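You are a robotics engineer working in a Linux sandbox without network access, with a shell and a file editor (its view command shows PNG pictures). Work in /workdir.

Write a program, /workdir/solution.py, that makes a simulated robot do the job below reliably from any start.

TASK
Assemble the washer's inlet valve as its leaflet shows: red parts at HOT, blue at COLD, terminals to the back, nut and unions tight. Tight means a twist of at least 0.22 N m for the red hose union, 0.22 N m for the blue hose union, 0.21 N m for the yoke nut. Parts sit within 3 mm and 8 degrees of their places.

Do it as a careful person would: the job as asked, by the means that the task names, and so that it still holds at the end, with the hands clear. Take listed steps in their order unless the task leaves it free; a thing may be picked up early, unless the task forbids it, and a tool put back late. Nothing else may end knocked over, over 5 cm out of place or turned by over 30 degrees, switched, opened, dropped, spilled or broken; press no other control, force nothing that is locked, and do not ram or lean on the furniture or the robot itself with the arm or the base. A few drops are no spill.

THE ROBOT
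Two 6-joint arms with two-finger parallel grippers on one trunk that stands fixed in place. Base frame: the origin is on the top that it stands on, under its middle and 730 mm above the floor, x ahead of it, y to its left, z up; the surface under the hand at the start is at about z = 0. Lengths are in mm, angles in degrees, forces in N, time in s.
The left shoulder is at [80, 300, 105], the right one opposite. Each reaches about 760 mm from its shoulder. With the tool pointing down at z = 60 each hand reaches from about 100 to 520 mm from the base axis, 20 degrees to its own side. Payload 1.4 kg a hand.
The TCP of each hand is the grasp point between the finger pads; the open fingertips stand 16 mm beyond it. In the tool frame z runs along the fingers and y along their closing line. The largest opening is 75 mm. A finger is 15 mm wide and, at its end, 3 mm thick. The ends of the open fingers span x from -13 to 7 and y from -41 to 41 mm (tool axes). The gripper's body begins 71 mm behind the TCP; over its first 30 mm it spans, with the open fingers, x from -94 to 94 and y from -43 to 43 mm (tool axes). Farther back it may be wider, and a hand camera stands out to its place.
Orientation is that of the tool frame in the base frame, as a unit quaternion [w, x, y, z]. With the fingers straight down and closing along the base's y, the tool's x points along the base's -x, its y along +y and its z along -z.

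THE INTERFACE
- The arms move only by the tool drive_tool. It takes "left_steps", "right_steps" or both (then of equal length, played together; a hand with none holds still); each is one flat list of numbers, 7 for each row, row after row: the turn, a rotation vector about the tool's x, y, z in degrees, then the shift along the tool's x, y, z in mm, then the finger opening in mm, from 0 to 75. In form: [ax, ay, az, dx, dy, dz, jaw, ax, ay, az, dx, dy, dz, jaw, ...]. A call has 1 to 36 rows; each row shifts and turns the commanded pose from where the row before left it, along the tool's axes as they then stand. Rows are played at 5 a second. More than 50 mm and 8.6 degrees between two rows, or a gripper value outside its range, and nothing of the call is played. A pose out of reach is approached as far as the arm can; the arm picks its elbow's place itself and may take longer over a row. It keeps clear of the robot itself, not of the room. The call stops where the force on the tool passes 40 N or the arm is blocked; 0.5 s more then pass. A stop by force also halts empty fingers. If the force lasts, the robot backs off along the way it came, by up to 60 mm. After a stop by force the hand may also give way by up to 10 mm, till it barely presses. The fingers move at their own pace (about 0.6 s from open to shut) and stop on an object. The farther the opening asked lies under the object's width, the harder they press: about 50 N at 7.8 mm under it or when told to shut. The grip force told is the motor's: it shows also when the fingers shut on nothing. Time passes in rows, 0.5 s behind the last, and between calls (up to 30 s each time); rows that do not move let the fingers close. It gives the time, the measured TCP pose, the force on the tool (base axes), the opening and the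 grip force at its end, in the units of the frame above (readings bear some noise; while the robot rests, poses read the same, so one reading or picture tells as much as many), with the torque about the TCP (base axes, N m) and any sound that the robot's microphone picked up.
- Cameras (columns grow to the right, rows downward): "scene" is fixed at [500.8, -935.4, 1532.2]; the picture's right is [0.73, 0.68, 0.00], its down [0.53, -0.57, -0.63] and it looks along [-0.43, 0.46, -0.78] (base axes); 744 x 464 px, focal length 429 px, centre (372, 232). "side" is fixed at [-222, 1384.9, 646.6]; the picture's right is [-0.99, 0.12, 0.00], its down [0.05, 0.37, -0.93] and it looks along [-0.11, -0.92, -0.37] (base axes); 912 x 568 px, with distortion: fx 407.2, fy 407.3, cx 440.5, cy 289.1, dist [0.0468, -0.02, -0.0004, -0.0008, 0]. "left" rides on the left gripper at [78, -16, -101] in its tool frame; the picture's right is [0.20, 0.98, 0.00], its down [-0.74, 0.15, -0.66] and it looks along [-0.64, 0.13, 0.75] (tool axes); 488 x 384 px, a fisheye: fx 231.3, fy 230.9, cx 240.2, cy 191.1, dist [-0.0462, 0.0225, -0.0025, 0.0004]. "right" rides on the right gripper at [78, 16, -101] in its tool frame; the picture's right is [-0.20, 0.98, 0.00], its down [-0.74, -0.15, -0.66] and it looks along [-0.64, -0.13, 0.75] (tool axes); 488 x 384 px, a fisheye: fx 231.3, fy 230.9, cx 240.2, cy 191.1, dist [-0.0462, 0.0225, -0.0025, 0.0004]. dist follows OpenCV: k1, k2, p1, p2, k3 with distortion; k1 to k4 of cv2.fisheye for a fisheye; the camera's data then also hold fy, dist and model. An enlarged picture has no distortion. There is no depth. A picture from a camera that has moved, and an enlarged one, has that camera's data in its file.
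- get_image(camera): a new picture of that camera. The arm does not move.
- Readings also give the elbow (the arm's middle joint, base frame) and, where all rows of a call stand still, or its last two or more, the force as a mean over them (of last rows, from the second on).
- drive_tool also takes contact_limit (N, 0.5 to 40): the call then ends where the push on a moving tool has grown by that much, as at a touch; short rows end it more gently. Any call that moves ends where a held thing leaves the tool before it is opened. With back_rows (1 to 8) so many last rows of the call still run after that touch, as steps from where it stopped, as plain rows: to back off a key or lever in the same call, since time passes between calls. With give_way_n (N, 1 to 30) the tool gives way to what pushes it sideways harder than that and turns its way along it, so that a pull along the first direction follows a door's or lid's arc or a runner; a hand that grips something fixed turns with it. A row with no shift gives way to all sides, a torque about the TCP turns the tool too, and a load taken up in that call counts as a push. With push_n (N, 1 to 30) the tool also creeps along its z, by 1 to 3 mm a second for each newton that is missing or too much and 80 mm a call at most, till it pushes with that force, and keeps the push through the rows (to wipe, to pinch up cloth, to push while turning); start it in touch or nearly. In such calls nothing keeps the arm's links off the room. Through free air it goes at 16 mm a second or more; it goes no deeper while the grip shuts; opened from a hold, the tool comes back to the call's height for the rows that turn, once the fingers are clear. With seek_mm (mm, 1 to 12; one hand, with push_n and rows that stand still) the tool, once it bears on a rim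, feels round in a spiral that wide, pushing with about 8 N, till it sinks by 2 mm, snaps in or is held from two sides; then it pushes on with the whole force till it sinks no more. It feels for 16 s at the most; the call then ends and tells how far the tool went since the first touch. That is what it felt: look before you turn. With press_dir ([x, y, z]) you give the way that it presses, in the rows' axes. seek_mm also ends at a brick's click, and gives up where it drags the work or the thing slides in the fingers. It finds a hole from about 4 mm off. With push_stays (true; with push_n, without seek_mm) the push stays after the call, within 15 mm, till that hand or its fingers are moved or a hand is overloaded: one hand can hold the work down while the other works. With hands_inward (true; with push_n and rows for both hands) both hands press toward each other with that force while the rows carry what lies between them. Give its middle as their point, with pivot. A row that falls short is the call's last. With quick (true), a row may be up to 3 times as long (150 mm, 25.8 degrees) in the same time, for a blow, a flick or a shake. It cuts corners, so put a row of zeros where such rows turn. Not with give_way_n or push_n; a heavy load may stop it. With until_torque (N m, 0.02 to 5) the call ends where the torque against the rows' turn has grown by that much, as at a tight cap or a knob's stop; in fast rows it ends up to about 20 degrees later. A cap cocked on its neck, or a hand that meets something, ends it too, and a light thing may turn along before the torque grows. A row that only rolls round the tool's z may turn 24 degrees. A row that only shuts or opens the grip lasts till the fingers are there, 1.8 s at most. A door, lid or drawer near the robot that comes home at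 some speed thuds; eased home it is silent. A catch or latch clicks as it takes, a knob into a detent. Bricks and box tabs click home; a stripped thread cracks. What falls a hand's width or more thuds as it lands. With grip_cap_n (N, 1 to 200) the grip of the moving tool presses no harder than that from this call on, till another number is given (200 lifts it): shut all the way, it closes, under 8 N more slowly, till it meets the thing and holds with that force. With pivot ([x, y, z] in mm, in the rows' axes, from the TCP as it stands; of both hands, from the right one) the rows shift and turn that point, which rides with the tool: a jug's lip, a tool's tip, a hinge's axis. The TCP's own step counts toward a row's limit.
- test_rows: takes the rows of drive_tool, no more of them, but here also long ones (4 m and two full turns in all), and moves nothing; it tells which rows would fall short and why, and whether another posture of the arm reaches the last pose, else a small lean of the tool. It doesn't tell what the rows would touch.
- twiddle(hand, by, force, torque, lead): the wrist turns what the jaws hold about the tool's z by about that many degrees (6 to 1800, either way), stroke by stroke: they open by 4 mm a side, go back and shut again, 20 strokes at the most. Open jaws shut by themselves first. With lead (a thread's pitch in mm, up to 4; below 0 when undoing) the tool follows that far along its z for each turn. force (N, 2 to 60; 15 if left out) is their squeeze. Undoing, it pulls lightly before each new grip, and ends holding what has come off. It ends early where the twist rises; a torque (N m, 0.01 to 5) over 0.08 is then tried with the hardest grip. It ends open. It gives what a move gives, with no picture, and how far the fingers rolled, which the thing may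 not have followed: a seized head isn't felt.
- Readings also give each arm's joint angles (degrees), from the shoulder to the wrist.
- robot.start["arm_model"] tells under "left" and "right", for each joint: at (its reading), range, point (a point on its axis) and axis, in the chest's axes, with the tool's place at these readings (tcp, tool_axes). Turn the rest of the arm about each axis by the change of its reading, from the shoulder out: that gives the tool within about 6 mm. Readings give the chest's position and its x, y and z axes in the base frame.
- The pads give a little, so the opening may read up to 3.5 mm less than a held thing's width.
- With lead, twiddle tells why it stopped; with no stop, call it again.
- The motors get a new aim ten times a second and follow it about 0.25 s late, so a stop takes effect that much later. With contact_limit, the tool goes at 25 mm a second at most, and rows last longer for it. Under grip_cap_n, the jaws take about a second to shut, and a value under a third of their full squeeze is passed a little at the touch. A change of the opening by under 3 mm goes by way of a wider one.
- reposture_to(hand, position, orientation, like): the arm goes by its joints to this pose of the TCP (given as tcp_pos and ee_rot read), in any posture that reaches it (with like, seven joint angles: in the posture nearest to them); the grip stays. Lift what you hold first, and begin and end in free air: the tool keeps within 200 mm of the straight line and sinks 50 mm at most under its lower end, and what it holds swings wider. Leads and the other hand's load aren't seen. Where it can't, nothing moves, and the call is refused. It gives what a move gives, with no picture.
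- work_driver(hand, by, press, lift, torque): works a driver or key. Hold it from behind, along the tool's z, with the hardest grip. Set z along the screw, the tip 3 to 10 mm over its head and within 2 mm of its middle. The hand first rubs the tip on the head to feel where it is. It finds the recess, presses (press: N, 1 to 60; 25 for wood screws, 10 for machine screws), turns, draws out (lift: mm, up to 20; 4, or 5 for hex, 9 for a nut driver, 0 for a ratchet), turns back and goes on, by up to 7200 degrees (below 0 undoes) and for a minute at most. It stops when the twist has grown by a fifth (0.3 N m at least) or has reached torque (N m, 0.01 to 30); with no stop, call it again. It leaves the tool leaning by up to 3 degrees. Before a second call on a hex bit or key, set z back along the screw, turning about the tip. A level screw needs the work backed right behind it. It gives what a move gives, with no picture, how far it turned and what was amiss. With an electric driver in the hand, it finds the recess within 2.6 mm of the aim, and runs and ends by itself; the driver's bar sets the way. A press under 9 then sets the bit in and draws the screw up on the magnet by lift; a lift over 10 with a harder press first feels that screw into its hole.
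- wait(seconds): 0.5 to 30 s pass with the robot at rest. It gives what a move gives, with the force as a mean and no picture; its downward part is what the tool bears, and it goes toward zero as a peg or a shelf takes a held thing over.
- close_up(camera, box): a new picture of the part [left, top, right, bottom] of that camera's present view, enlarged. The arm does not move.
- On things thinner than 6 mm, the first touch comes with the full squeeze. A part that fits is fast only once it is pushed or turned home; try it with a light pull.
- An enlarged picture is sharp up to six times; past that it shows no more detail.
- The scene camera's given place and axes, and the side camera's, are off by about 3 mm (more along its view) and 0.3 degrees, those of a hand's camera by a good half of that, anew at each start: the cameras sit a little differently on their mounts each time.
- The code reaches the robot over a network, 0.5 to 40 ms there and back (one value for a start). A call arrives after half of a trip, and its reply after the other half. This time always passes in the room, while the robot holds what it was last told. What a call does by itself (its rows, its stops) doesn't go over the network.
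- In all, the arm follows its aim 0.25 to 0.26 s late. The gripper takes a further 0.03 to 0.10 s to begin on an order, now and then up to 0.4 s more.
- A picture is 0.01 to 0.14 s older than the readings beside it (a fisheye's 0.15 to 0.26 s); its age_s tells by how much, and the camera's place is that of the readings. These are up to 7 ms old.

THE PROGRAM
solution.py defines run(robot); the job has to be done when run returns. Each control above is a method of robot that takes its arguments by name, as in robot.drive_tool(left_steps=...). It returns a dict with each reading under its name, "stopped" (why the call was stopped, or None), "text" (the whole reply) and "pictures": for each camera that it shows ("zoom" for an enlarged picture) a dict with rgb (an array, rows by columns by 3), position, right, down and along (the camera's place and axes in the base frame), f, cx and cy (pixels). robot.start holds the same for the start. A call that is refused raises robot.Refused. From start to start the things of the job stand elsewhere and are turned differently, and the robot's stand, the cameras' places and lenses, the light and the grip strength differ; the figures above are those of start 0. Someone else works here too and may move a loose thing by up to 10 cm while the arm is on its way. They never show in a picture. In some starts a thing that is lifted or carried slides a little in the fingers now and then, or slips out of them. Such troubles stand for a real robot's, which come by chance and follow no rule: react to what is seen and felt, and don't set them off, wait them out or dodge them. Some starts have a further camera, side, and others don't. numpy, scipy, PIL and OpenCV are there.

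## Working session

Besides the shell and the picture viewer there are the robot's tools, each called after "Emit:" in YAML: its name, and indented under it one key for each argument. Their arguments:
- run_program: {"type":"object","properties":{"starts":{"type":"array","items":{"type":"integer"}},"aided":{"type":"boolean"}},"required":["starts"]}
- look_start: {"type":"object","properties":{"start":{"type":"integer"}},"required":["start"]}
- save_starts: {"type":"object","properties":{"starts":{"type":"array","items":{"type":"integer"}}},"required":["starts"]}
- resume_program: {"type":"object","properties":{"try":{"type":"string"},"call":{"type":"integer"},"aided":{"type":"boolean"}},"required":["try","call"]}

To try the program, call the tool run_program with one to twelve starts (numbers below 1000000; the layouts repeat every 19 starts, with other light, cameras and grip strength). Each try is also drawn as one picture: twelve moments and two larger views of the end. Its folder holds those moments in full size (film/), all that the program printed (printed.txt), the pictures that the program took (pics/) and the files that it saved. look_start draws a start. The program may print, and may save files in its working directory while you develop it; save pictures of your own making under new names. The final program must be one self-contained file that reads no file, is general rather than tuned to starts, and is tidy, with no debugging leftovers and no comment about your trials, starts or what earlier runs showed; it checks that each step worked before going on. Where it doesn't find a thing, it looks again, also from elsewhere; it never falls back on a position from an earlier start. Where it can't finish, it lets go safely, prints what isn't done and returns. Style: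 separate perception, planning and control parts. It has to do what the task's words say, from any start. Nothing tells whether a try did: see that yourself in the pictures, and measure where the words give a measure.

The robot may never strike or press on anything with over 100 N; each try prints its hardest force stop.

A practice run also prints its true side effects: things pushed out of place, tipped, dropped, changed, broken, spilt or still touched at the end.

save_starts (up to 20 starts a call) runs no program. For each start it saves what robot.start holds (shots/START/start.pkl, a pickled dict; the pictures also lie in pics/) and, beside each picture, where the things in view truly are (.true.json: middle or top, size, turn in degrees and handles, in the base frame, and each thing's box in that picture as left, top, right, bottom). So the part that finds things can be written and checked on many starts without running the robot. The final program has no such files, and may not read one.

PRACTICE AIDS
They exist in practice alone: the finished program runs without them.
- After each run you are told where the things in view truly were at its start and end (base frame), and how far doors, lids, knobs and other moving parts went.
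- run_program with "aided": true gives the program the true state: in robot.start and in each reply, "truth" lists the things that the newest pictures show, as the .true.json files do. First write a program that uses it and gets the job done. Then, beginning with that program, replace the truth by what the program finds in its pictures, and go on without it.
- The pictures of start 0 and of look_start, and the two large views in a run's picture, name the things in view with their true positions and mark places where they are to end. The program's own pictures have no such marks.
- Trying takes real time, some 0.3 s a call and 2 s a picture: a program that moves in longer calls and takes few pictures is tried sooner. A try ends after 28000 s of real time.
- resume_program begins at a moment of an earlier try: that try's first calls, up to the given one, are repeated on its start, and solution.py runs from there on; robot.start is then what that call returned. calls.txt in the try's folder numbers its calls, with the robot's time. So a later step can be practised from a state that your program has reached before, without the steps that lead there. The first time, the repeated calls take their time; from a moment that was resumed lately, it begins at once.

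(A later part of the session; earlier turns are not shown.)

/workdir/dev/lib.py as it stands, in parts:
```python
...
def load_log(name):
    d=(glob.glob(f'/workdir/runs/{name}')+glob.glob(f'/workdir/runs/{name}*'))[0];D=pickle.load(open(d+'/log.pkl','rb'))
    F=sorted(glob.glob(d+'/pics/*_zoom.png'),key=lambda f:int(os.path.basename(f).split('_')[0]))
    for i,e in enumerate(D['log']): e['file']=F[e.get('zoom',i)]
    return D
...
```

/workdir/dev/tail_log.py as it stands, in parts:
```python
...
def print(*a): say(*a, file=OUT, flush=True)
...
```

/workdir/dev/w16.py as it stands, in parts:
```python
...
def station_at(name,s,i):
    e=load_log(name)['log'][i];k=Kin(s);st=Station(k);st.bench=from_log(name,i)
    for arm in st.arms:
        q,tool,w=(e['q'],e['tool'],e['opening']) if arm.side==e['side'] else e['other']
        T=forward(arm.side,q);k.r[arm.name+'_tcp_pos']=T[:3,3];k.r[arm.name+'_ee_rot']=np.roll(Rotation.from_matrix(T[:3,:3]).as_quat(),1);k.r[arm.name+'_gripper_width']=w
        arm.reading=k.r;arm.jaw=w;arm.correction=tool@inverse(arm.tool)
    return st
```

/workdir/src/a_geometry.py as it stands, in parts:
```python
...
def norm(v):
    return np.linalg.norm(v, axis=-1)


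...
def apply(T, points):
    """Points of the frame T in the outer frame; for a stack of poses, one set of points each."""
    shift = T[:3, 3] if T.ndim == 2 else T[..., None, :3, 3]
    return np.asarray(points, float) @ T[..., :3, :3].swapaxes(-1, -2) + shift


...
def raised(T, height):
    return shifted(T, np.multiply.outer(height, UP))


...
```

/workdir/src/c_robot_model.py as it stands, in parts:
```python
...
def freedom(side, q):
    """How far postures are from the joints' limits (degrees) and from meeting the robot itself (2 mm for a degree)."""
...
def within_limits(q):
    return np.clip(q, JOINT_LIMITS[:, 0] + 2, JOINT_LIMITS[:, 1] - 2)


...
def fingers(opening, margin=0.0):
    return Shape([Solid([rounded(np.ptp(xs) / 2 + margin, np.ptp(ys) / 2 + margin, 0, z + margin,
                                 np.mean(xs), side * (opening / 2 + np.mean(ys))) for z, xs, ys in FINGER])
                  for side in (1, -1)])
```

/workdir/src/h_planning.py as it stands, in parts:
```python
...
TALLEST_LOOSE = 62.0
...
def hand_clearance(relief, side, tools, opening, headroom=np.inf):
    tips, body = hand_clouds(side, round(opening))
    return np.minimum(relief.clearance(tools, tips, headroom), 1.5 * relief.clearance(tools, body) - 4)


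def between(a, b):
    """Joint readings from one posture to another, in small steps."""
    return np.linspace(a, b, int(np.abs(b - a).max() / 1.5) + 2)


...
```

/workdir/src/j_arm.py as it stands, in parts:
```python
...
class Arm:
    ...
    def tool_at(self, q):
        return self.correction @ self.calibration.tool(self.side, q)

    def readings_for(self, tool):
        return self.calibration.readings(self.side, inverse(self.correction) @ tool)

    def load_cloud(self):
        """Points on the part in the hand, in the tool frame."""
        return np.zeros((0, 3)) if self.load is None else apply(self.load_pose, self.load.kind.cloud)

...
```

```bash
cd /workdir && for s in 41 49 42 50; do echo "-- $s"; awk '/^== yoke call/{p=1} /^== yoke nut/{p=0} p' runs/038_start$s/out.txt | grep -v "anchor\|line pick" | cut -c1-170; done
```

```text
-- 41
== yoke call 457 t 629.8 real 1169 cpu 166 pics 199 MB 295
   plan right final at [275.  -5.  18.] tilt 1 lean 20 stroke 0.0 [ 53.  15. 109.  37. -12. -36.] [ 28.  34.  65.  69. -17. -62.]
    recognise 199 [275.  -5.  22.] ('coil yoke', array([276. ,  -6.8,  18.6]), 0, 0.77) 1.5s
    recognise 200 [332.  12.  22.] None 8.4s
   plan right final at [276.  -7.  19.] tilt 0 lean 20 stroke 0.0 [ 53.  15. 108.  38. -12. -37.] [ 28.  34.  65.  69. -17. -62.]
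    fit pick coil yoke [201] 0.77 [-0.81  0.2   1.12  0.36  0.2  -0.01]
     shut F [0.7 0.9 0.1] M [0.02 0.01 0.  ] w 25.5 ff 30.1
    fit check_load coil yoke [202] 0.73 [ 0.2  -0.09  0.2   0.07  0.45 -0.04]
    fit insert coil yoke [204, 203] 0.63 [-0.43 -0.82  1.34 -0.86 -0.41 -0.26]
    gauge 32.3 [-0.96 -1.59] 1.3
     line insert [ 0.54 -0.32 -0.15  0.06 -0.42 -0.03] F [3.4 2.4 0. ] M [-0.02  0.01  0.03] w 25.5 ff 29.8
     line insert [ 0.86  0.07  2.15  0.15 -0.36  0.06] F [-2.3 -1.2 -1.5] M [-0.05 -0.04  0.02] w 25.5 ff 29.4
     line insert [-0.61  0.03 -2.18 -0.02 -0.02  0.04] F [5.1 2.2 1.8] M [-0.03  0.04  0.01] w 25.5 ff 29.3
     line insert [ 0.72  0.03  1.67  0.22 -0.26 -0.01] F [-3.6 -1.2 -2.2] M [-0.04 -0.03 -0.01] w 25.5 ff 29.7
     line insert [-1.22  0.6   5.82  0.32  0.12  0.14] F [-2.3 -3.3  7.3] M [0.1  0.01 0.03] w 25.5 ff 29.7
     press  [ 0.1  0.1 -0. ] F [-2.5 -3.1  6.9] M [ 0.08  0.05 -0.01] w 25.5 ff 29.6
    fit insert coil yoke [206, 205] 0.62 [ 0.16  0.29 -0.17  3.65  0.01  0.21]
    gauge 4.8 [-0.44  0.75] 4.1
     wriggle [-2.18 -1.34  0.   -4.06  0.01 -0.16] [ 0.24 -0.95  0.65] F [-4.6 -1.  -0.7] M [-0.04 -0.03 -0.07] w 25.5 ff 29.6
     wriggle [ 3.18  0.72 -0.    0.01 -0.02  0.19] [ 1.27 -0.16 -3.38] F [-0.2  0.4  1. ] M [-0.01  0.01 -0.01] w 25.5 ff 29.4
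     wriggle [-1.07  1.23 -0.    0.26 -0.12  0.26] [-0.36  1.86 -0.41] F [4.9 2.3 5.8] M [-0.16  0.13 -0.07] w 25.5 ff 29.6
    fit insert coil yoke [208, 207] 0.66 [ 0.09 -0.93  0.65 -0.09 -0.93  0.02]
    gauge 1.1 [ 0.74 -0.15] 1.1
    fit install coil yoke [210, 209] 0.7 [ 0.69 -0.12  1.2  -0.1  -0.82  0.15]
   seated at [   0.69   -0.12    1.2     1.29   -0.16 -179.58]
    TRUE [('coil yoke', [450.0, -79.0, 89.0], -90.0, 0, [87.0, 91.0])]
-- 49
== yoke call 468 t 629.9 real 1230 cpu 169 pics 210 MB 488
   plan left final at [272.  96.  19.] tilt 0 lean 25 stroke 0.0 [-37.  -0. 126.  36.  23.  50.] [-31.  39.  57.  68.  24.  56.]
    recognise 210 [272.  96.  23.] ('coil yoke', array([270.9,  96.7,  18.8]), 0, 0.73) 2.7s
    recognise 211 [290. 104.  22.] None 5.7s
   plan left final at [271.  97.  19.] tilt 0 lean 25 stroke 0.0 [-37.  -0. 126.  36.  23.  51.] [-31.  39.  58.  67.  24.  57.]
    fit pick coil yoke [212] 0.73 [-1.64 -0.25  0.82  0.32 -0.41  0.18]
     shut F [-0.2  0.3  0.7] M [-0.04  0.04 -0.06] w 25.6 ff 27.8
    fit check_load coil yoke [213] 0.7 [ 0.23 -1.19 -0.45 -0.51 -0.7  -0.14]
    fit insert coil yoke [215, 214] 0.59 [-0.27  1.42  1.09  0.68  1.43  0.53]
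    gauge 30.7 [-0.11  3.62] 2.1
     line insert [-0.05 -0.52  0.34 -0.36 -0.04  0.08] F [ 5.4 -2.5  0.1] M [0.   0.01 0.  ] w 25.6 ff 27.1
     line insert [ 0.65 -0.62  1.53 -0.44 -0.14 -0.06] F [-4.   1.8 -3.6] M [ 0.01 -0.01 -0.03] w 25.6 ff 27.0
     line insert [ 0.15 -0.86  0.6   0.   -0.08 -0.09] F [-6.9  2.5 -3.6] M [-0.06  0.01 -0.03] w 25.6 ff 27.4
     line insert [-0.45 -0.42  0.64  0.16  0.08 -0.13] F [ 3.3 -0.6  0.7] M [-0.01  0.06 -0.03] w 25.6 ff 27.3
      [488] stopped: touch
     line insert [-0.75 -0.3  24.66 -0.28  0.   -0.1 ] F [-5.8  3.6 -1.3] M [-0.07  0.04 -0.02] w 25.6 ff 27.3
     press  [-0.1   0.21 -0.53] F [-5.1  3.8  3.5] M [ 0.03  0.03 -0.02] w 25.6 ff 27.7
    fit insert coil yoke [217, 216] 0.57 [ 0.06  0.22 -0.08 -0.12  0.09  0.03]
    gauge 22.9 [0.82 1.85] 0.6
     wriggle [-3.19 -0.22  0.    0.55  0.19 -0.24] [  0.92  -0.82 -15.92] F [ 4.2 -2.4  3.7] M [ 0.18  0.01 -0.06] w 25.6 ff 27.4
     wriggle [-0.74 -4.   -0.   -0.13  0.75  0.82] [-2.22 -2.54 -5.81] F [-2.7  2.5  1.8] M [ 0.06  0.05 -0.05] w 25.6 ff 27.3
     wriggle [ 0.54  1.39 -0.   -0.15  0.06 -0.28] [1.07 0.38 0.05] F [ 4.1 -0.6  5.9] M [ 0.18  0.1  -0.11] w 25.6 ff 27.1
    fit insert valve [219] 0.48 [-0.4  -0.54  0.72 -0.06 -0.1   0.1 ]
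    fit insert coil yoke [219, 218] 0.6 [-0.1   0.18  0.62  0.43 -1.64 -0.47]
    gauge 1.0 [ 0.86 -0.46] 1.4
    fit install valve [221] 0.47 [ 0.06  0.04  0.04  0.11 -0.24 -0.22]
    fit install coil yoke [221, 220] 0.66 [ 0.85  0.    0.94  0.28 -1.57  0.45]
   seated at [  0.85   0.     0.94  -2.46  -0.46 179.85]
    TRUE [('coil yoke', [449.0, 19.0, 89.0], -90.0, 0, [87.0, 91.0]), ('valve body', [422.0, 20.0, 60.0], -90.0, 0, [12.0, 109.0])]
-- 42
== yoke call 430 t 611.7 real 1130 cpu 147 pics 182 MB 386
   plan right final at [274. -18.  17.] tilt 1 lean 15 stroke 0.0 [ 55.  15. 107.  38. -11. -32.] [ 30.  33.  66.  68. -15. -58.]
    recognise 182 [274. -18.  21.] ('coil yoke', array([274.6, -18.3,  19.6]), 1, 0.78) 2.3s
   plan right final at [275. -18.  20.] tilt 1 lean 15 stroke 0.0 [ 55.  16. 106.  39. -11. -32.] [ 30.  33.  65.  68. -15. -57.]
    fit pick coil yoke [183] 0.76 [-0.16 -2.31  0.15  0.11  0.1  -0.3 ]
     shut F [ 0.8 -0.2 -0.2] M [ 0.01  0.04 -0.03] w 25.9 ff 26.7
    fit check_load coil yoke [184] 0.72 [0.25 1.22 0.19 0.25 0.41 0.13]
    fit insert coil yoke [186, 185] 0.61 [-0.41 -0.97  1.17 -0.69  0.28 -0.34]
    gauge 31.7 [-2.94 -0.  ] 1.3
     line insert [-0.78  0.29  0.49 -0.07  0.31  0.12] F [ 0.3  0.6 -1.5] M [-0.06 -0.01 -0.02] w 25.9 ff 26.8
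     line insert [ 0.76  0.98  0.29  0.05 -0.18  0.06] F [4.5 3.6 0.6] M [-0.04  0.03  0.  ] w 25.9 ff 26.6
     line insert [-0.37 -0.37 -0.14 -0.   -0.09 -0.01] F [ 2.8  1.6 -0.4] M [-0.01  0.   -0.02] w 25.9 ff 26.8
     line insert [ 0.36  0.19  1.01  0.07 -0.17 -0.02] F [2.8 2.  1.1] M [-0.06  0.04  0.01] w 25.9 ff 26.8
      [455] stopped: touch
     line insert [-0.57 -0.02 24.08  0.05 -0.34 -0.04] F [-4.9 -2.7 -2.9] M [ 0.04 -0.06  0.03] w 25.9 ff 26.5
     press  [  1.25  -0.41 -14.46] F [3.2 2.1 0.7] M [-0.01  0.01  0.  ] w 25.9 ff 26.7
    fit insert coil yoke [188, 187] 0.64 [ 0.35  0.17 -0.24  0.15  0.32  0.31]
    gauge 6.9 [1.13 0.4 ] 0.3
     wriggle [-3.87 -1.77  0.   -0.07 -0.33 -0.3 ] [-2.39 -1.24 -6.62] F [2.9 2.5 3.2] M [-0.15  0.08 -0.08] w 25.9 ff 26.7
     wriggle [ 1.18  0.86  0.   -0.65  0.62  0.5 ] [ 0.84  1.98 -0.13] F [-4.2 -2.3 -0.7] M [ 0.05 -0.01 -0.04] w 25.9 ff 27.4
    fit insert coil yoke [190, 189] 0.72 [-0.22 -0.38  0.49 -0.44 -1.96 -0.17]
    gauge 1.2 [ 0.66 -0.26] 1.8
    fit install coil yoke [192, 191] 0.66 [ 1.36 -0.36  0.64 -0.11 -1.03  0.02]
   seated at [   1.36   -0.36    0.64    1.61   -0.18 -179.78]
    TRUE [('coil yoke', [450.0, -80.0, 89.0], -90.0, 0, [87.0, 91.0])]
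-- 50
== yoke call 367 t 460.4 real 917 cpu 107 pics 163 MB 285
   plan left final at [220.  96.  19.] tilt 0 lean 15 stroke 0.0 [-51.  -3. 128.  40.  10.  36.] [-40.  33.  66.  69.  12.  48.]
    recognise 163 [220.  96.  23.] ('coil yoke', array([219.6,  97.4,  19.1]), 0, 0.77) 4.1s
   plan left final at [220.  97.  19.] tilt 0 lean 15 stroke 0.0 [-51.  -4. 128.  40.  10.  37.] [-40.  33.  66.  69.  12.  48.]
    fit pick coil yoke [164] 0.64 [-1.8   0.03  1.03  0.5   0.03  0.17]
     shut F [ 0.1  0.4 -1. ] M [-0.01 -0.05  0.02] w 25.7 ff 27.3
    fit check_load coil yoke [165] 0.65 [ 0.11 -0.23 -0.43 -0.29  0.01  0.32]
    fit insert coil yoke [167, 166] 0.58 [0.09 0.74 0.6  0.24 1.14 0.22]
    gauge 30.9 [-0.42 -0.24] 1.6
     line insert [-0.54  0.7   1.52 -0.2   0.14  0.14] F [ 3.7 -3.1  0.4] M [ 0.02 -0.03  0.02] w 25.7 ff 27.5
     line insert [-0.05  0.05  0.19 -0.28  0.04 -0.01] F [ 3.8 -3.   1.7] M [ 0.01 -0.01  0.01] w 25.7 ff 28.1
     line insert [-0.99 -0.44  2.94 -0.35 -0.39 -0.12] F [ 4.5 -3.6  5.6] M [ 0.17  0.1  -0.05] w 25.7 ff 27.7
     press  [ 0.08  0.51 -0.51] F [ 4.  -2.9  7.3] M [ 0.12  0.19 -0.03] w 25.7 ff 28.2
    fit insert coil yoke [169, 168] 0.7 [-0.04 -0.13  0.2   0.61 -1.26  0.03]
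    gauge 1.1 [0.29 0.36] 2.0
    fit install coil yoke [171, 170] 0.71 [ 0.06  0.64  0.77  0.04 -0.39  0.13]
   seated at [   0.06    0.64    0.77    0.62    0.07 -179.85]
    TRUE [('coil yoke', [399.0, 20.0, 89.0], -90.0, 0, [87.0, 91.0])]
```

```bash
cd /workdir/dev && export OMP_NUM_THREADS=1 OPENBLAS_NUM_THREADS=1 && cat > w24.py <<'E'
from w16 import *
L=load_log('038_start45')['log']
for i in range(17,len(L)):
    e=L[i]
    if i==17 or norm(e['q']-L[i-1]['q'])>1: print(i,e['side'],e['q'].round(),e['tool'][:3,3].round(),e['other'][0].round())
st=station_at('038_start45',7,len(L)-1);arm=st.arms[0];goal=st.PARKED
relief=st.relief(arm)
ends=np.array([arm.q,goal]);tools,load=arm.tool_at(ends),arm.load_cloud();tips=np.vstack([fingers(10).vertices,load]);print(freedom(1,ends))
for height in (0, *(TALLEST_LOOSE + np.array([8, 25, 45, 70, 100, 140]))):
    lifts = np.maximum(height - apply(tools, tips)[..., 2].min(1), 0)
    above = np.where(lifts[:, None] > 1, within_limits(arm.readings_for(raised(tools, lifts))), ends)
    out=[]
    for a,c in ((ends[0],above[0]),above,(above[1],ends[1])):
        path=arm.tool_at(between(a,c));out.append(hand_clearance(relief,1,path,10))
    print(height,out[1],above[1].round())
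E
python3 w24.py
```

```text
17 -1 [17. 13. 57. 79.  4.  3.] [ 413. -198.  273.] [ 25. -19. 105.  70.  -1.   0.]
18 1 [-15. -17.  97.  66.   4. -84.] [328. 177. 253.] [-25. -20. 105.  70.   1.   0.]
30 1 [ 11.   1.  81.  65.   3. -71.] [427. 330. 251.] [-25. -20. 105.  70.   1.   0.]
35 1 [-43.  -5.  88.  63.   3. -87.] [286.  25. 247.] [-25. -20. 105.  70.   1.   0.]
40 1 [ 44.   5.  85.  77.  -0. -54.] [299. 492. 188.] [-25. -20. 105.  70.   1.   0.]
42 1 [-21.  14.  65.  68.   2. -63.] [432. 115. 248.] [-25. -20. 105.  70.   1.   0.]
43 1 [ 16.  21.  54.  71.   1. -47.] [482. 390. 252.] [-25. -20. 105.  70.   1.   0.]
44 1 [-40.  48.  34.  84.  -2.  44.] [440.  39. 128.] [-25. -20. 105.  70.   1.   0.]
[ 4.39 18.  ]
0 [ 3.  8. 18. 18. 18. 18. 18. 18. 18. 18. 18. 18. 18. 18. 18. 18. 18. 18. 18. 18. 18. 18. 18. 18. 18. 18. 18. 18. 18. 18. 18. 18. 18. 18. 18. 18. 18. 18. 18. 18. 18. 18.
 18. 18. 18. 18. 18. 18. 18.] [ 25. -20. 105.  70.   0.   0.]
70.0 [ 3.  8. 18. 18. 18. 18. 18. 18. 18. 18. 18. 18. 18. 18. 18. 18. 18. 18. 18. 18. 18. 18. 18. 18. 18. 18. 18. 18. 18. 18. 18. 18. 18. 18. 18. 18. 18. 18. 18. 18. 18. 18.
 18. 18. 18. 18. 18. 18. 18.] [ 25. -20. 105.  70.   0.   0.]
87.0 [ 3.  8. 18. 18. 18. 18. 18. 18. 18. 18. 18. 18. 18. 18. 18. 18. 18. 18. 18. 18. 18. 18. 18. 18. 18. 18. 18. 18. 18. 18. 18. 18. 18. 18. 18. 18. 18. 18. 18. 18. 18. 18.
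 18. 18. 18. 18. 18. 18. 18.] [ 25. -20. 105.  70.   0.   0.]
107.0 [ 3.  8. 18. 18. 18. 18. 18. 18. 18. 18. 18. 18. 18. 18. 18. 18. 18. 18. 18. 18. 18. 18. 18. 18. 18. 18. 18. 18. 18. 18. 18. 18. 18. 18. 18. 18. 18. 18. 18. 18. 18. 18.
 18. 18. 18. 18. 18. 18. 18.] [ 25. -20. 105.  70.   0.   0.]
132.0 [-1. -1. -1.  5. 12. 18. 18. 18. 18. 18. 18. 18. 18. 18. 18. 18. 18. 18. 18. 18. 18. 18. 18. 18. 18. 18. 18. 18. 18. 18. 18. 18. 18. 18. 18. 18. 18. 18. 18. 18. 18. 18.
 18. 18. 18. 18. 18. 18. 18. 18. 18. 18.] [ 25. -20. 105.  70.   0.   0.]
162.0 [-1.  0.  8. 18. 18. 18. 18. 18. 18. 18. 18. 18. 18. 18. 18. 18. 18. 18. 18. 18. 18. 18. 18. 18. 18. 18. 18. 18. 18. 18. 18. 18. 18. 18. 18. 18. 18. 18. 18. 18. 18. 18.
 18. 18. 18. 18. 18. 18. 18. 18. 18. 18.] [ 25. -20. 105.  70.   0.   0.]
202.0 [ 5. 12. 18. 18. 18. 18. 18. 18. 18. 18. 18. 18. 18. 18. 18. 18. 18. 18. 18. 18. 18. 18. 18. 18. 18. 18. 18. 18. 18. 18. 18. 18. 18. 18. 18. 18. 18. 18. 18. 18. 18. 18.
 18. 18. 18. 18. 18. 18. 18. 18.] [ 25. -20. 103.  72.   0.   0.]
```

```bash
cd /workdir && awk '/^== yoke call/{p=1} /^== yoke nut/{p=0} p' runs/038_start53/out.txt | grep -v "anchor\|line " | cut -c1-170 | head -40;  awk '/^== strainer at HOT/{p=1} /^== strainer at COLD/{p=0} p' runs/038_start53/out.txt | grep -v "anchor\|line " | cut -c1-170 | head -90
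```

```text
== yoke call 490 t 727.1 real 1408 cpu 196 pics 209 MB 291
   plan left final at [274.  99.  21.] tilt 0 lean 25 stroke 0.0 [-38.  -1. 126.  36.  20.  47.] [-32.  38.  59.  67.  21.  53.]
    recognise 209 [274.  99.  25.] ('coil yoke', array([271.4,  99.5,  21. ]), 0, 0.8) 1.7s
    recognise 210 [293. 110.  22.] None 5.5s
   plan left final at [271.  99.  21.] tilt 0 lean 25 stroke 0.0 [-39.  -1. 126.  36.  20.  46.] [-33.  38.  58.  67.  21.  52.]
    fit pick coil yoke [211] 0.75 [-0.74 -0.19 -0.33 -0.06 -0.22  0.31]
     shut F [ 0.3  1.1 -0.7] M [0.   0.01 0.  ] w 25.5 ff 28.9
    fit check_load coil yoke [212] 0.69 [ 0.33 -1.52 -0.95 -0.64 -0.58 -0.37]
      [506] stopped: stopped in row 7 (left hand): the held thing left the tool; the commanded pose is now the measured one
yoke: it slipped out of the fingers
    recognise 214 [282. 159.  22.] ('coil yoke', array([272.9,  95.2,  13.5]), 0, 0.72) 2.0s
   survey done; missing [] 16 call 511 t 759.5 real 1464 cpu 208 pics 215 MB 294
   survey done; missing [] 16 call 511 t 759.5 real 1464 cpu 208 pics 215 MB 294
   survey done; missing [] 16 call 511 t 759.5 real 1464 cpu 208 pics 215 MB 294
   survey done; missing [] 16 call 511 t 759.5 real 1464 cpu 208 pics 215 MB 294
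== yoke call 511 t 759.5 real 1464 cpu 208 pics 215 MB 294
yoke: there is no way to take it
    recognise 216 [283. 159.  22.] None 2.7s
    recognise 217 [274. 136.  22.] ('coil yoke', array([272.6,  97.5,  19.8]), 0, 0.79) 1.7s
   survey done; missing [] 16 call 515 t 764.5 real 1478 cpu 214 pics 218 MB 294
   survey done; missing [] 16 call 515 t 764.5 real 1478 cpu 214 pics 218 MB 294
   survey done; missing [] 16 call 515 t 764.5 real 1478 cpu 214 pics 218 MB 294
   survey done; missing [] 16 call 515 t 764.5 real 1478 cpu 214 pics 218 MB 294
== yoke call 515 t 764.5 real 1478 cpu 214 pics 218 MB 294
   plan left final at [273.  97.  20.] tilt 0 lean 25 stroke 0.0 [-39.  -1. 126.  35.  19.  45.] [-33.  38.  58.  67.  21.  52.]
    recognise 218 [273.  97.  24.] ('coil yoke', array([271.2,  98.1,  20.8]), 0, 0.77) 1.8s
    recognise 219 [291. 108.  22.] None 5.4s
   plan left final at [271.  98.  21.] tilt 0 lean 25 stroke 0.0 [-39.  -1. 126.  36.  19.  45.] [-33.  38.  58.  67.  21.  52.]
    fit pick coil yoke [220] 0.73 [-1.1  -0.19 -0.    0.11 -0.29  0.23]
     shut F [-1.9  1.9  0.3] M [-0.02 -0.04 -0.02] w 25.5 ff 29.0
    fit check_load coil yoke [221] 0.66 [ 0.35 -1.93 -1.12 -0.56 -0.52 -0.75]
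    fit insert coil yoke [223, 222] 0.57 [-0.43  1.81 -0.94  0.57  1.18  0.85]
    gauge 31.8 [-1.09  2.19] 1.9
     press  [ 0.07 -1.   -4.01] F [0.  0.8 6.4] M [ 0.11  0.12 -0.01] w 25.5 ff 29.2
    fit insert coil yoke [225, 224] 0.68 [-0.02 -0.27  0.24  1.12 -0.81 -0.11]
    gauge 1.0 [ 0.38 -0.5 ] 1.4
    fit install coil yoke [227, 226] 0.69 [ 0.45 -0.32  0.75  0.2  -0.79  0.07]
   seated at [ 0.45 -0.32  0.75  0.2  -0.79 -0.02]
    TRUE [('coil yoke', [449.0, 20.0, 89.0], -90.0, 0, [87.0, 91.0])]
== strainer at HOT call 735 t 1150.1 real 2361 cpu 249 pics 251 MB 294
   plan left staging at [181. 328.   8.] tilt 92 lean 99 stroke 0 [ 33.  -7. 140.  58.   5. -27.] [-51.  42.  71.  74.  12. -50.]
    recognise 251 [165. 328.   8.] ('strainer', array([176.4, 326.9,   7.9]), 89, 0.33) 2.0s
   plan left staging at [176. 327.   8.] tilt 89 lean 97 stroke 0 [ 33. -10. 143.  58.   5. -27.] [-51.  42.  72.  73.  12. -51.]
    fit pick strainer [252] 0.32 [ 0.14 -0.15  1.3   1.71 -0.34 -0.2 ]
strainer at HOT: it is not where it was
    recognise 254 [154. 334.  22.] ('strainer', array([175.5, 327.1,  14.4]), 93, 0.3) 0.7s
   survey done; missing [] 16 call 749 t 1177.1 real 2392 cpu 255 pics 255 MB 299
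   survey done; missing [] 16 call 754 t 1183.3 real 2400 cpu 257 pics 258 MB 299
    recognise 260 [371. 306.  22.] None 0.1s
    recognise 262 [183. 332.  22.] None 2.4s
    recognise 268 [294.  82.  22.] None 0.1s
    recognise 270 [471. 285.  22.] None 0.1s
    recognise 272 [543. 242.  22.] None 1.0s
    recognise 274 [294.  82.  22.] None 0.4s
    recognise 275 [293. 121.  22.] None 0.1s
    recognise 277 [ 399. -240.   22.] None 0.2s
    recognise 279 [ 493. -210.   22.] None 0.2s
    recognise 281 [285. 235.  22.] None 0.1s
    recognise 282 [378. 325.  22.] None 0.1s
    recognise 283 [201. 467.  22.] None 1.2s
    recognise 285 [491. 144.  22.] None 0.7s
    recognise 286 [511.  41.  22.] None 0.9s
    recognise 287 [300. 126.  22.] None 0.1s
    recognise 288 [301.  88.  22.] None 0.2s
    recognise 289 [499. -10.  22.] None 1.2s
    recognise 290 [350. 144.  22.] None 0.4s
    recognise 292 [476. 272.  22.] None 0.1s
    recognise 294 [ 326. -189.   22.] None 0.1s
    recognise 296 [496.  13.  22.] None 1.2s
    recognise 297 [ 489. -212.   22.] None 0.1s
    recognise 299 [260.  82.  22.] None 0.1s
    recognise 300 [293.  81.  22.] None 0.1s
    recognise 307 [485. -95.  22.] None 0.6s
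    recognise 309 [345. -96.  22.] None 0.4s
    recognise 312 [ 538. -205.   22.] None 0.9s
    recognise 313 [ 533. -414.   22.] None 1.2s
    recognise 316 [342. -93.  22.] None 0.8s
   survey done; missing [] 16 call 837 t 1281.5 real 2563 cpu 291 pics 322 MB 299
   survey done; missing [] 16 call 837 t 1281.5 real 2563 cpu 291 pics 322 MB 299
== strainer at HOT call 837 t 1281.5 real 2563 cpu 291 pics 322 MB 299
   plan left staging at [175. 327.  14.] tilt 93 lean 100 stroke 0 [ 34. -11. 142.  59.   5. -27.] [-51.  42.  72.  73.  12. -51.]
    recognise 322 [160. 327.  14.] None 0.8s
strainer at HOT: it is not where it was
    recognise 324 [156. 332.  22.] None 0.5s
   survey done; missing ['strainer'] 15 call 847 t 1294.9 real 2577 cpu 295 pics 325 MB 302
    recognise 326 [157. 317.  22.] None 0.5s
    recognise 328 [175. 331.  22.] ('strainer', array([181.1, 330.1,   6.3]), 90, 0.29) 0.8s
    recognise 330 [194. 289.  22.] None 0.9s
    recognise 333 [274. 233.  22.] None 0.2s
   survey done; missing [] 16 call 859 t 1307.1 real 2596 cpu 301 pics 334 MB 302
    recognise 335 [294.  81.  22.] None 0.1s
    recognise 338 [370. 305.  22.] None 0.2s
    recognise 342 [390. 309.  22.] None 0.1s
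    recognise 343 [474. 289.  22.] None 0.1s
    recognise 346 [260.  74.  22.] None 0.1s
    recognise 347 [259. 114.  22.] None 0.2s
    recognise 350 [490. 145.  22.] None 0.5s
    recognise 351 [299.  85.  22.] None 0.1s
    recognise 352 [510.  42.  22.] None 2.0s
    recognise 353 [498. -13.  22.] None 0.8s
    recognise 354 [496. 118.  22.] None 1.0s
    recognise 356 [277. 237.  22.] None 0.1s
    recognise 357 [192. 296.  22.] None 1.0s
    recognise 359 [511.  38.  22.] None 2.1s
    recognise 361 [526. 472.  22.] None 2.1s
    recognise 364 [ 327. -185.   22.] None 0.1s
    recognise 365 [ 307. -155.   22.] None 0.1s
    recognise 368 [492. -37.  22.] None 1.5s
    recognise 373 [ 478. -223.   22.] None 0.1s
    recognise 377 [337. -89.  22.] None 1.4s
   survey done; missing [] 16 call 926 t 1395.1 real 2713 cpu 328 pics 384 MB 304
   survey done; missing [] 16 call 926 t 1395.1 real 2713 cpu 328 pics 384 MB 304
== strainer at HOT call 926 t 1395.1 real 2713 cpu 328 pics 384 MB 304
   plan left staging at [181. 330.   6.] tilt 90 lean 97 stroke 0 [ 34.  -8. 142.  57.   5. -27.] [-51.  42.  72.  73.  12. -51.]
    recognise 384 [166. 330.   6.] ('strainer', array([176.9, 326.3,   8. ]), 89, 0.32) 0.8s
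   plan left staging at [177. 326.   8.] tilt 89 lean 104 stroke 0 [ 38.   7. 136.  62.   9. -21.] [ -45.   21.  112.   37.   29. -108.]
    recognise 385 [161. 326.   8.] ('strainer', array([175.6, 325.8,   9.2]), 88, 0.39) 0.6s
    fit pick strainer [386] 0.4 [ 0.16 -0.24  0.41 -0.64  0.94 -0.08]
      [937] stopped: touch
      [938] stopped: touch
      [939] stopped: touch
     shut F [0.9 3.4 5.2] M [-0.06 -0.11  0.05] w 31.8 ff 26.0
      [945] stopped: touch
     press  [-0.85 -0.94 -1.01] F [-0.7  1.6  5.7] M [ 0.13  0.04 -0.02] w 31.8 ff 25.8
   plan left final at [260. -47.  19.] tilt 88 lean 45 stroke 0.0 [-78.  22. 103.  43. -43. -76.] [-59.  24. 102.  49. -45.  89.]
    recognise 387 [245. -47.  19.] ('strainer', array([261.5, -47.3,  21. ]), 89, 0.42) 0.9s
   plan left final at [261. -47.  21.] tilt 89 lean 45 stroke 0.0 [-78.  23. 102.  45. -43. -77.] [-59.  24. 102.  49. -45.  89.]
    fit pick strainer [388] 0.57 [ 1.98  1.11 -0.   -0.29 -2.13 -0.36]
     shut F [ 0.  -1.9  2.6] M [ 0.    0.01 -0.03] w 15.4 ff 26.1
```

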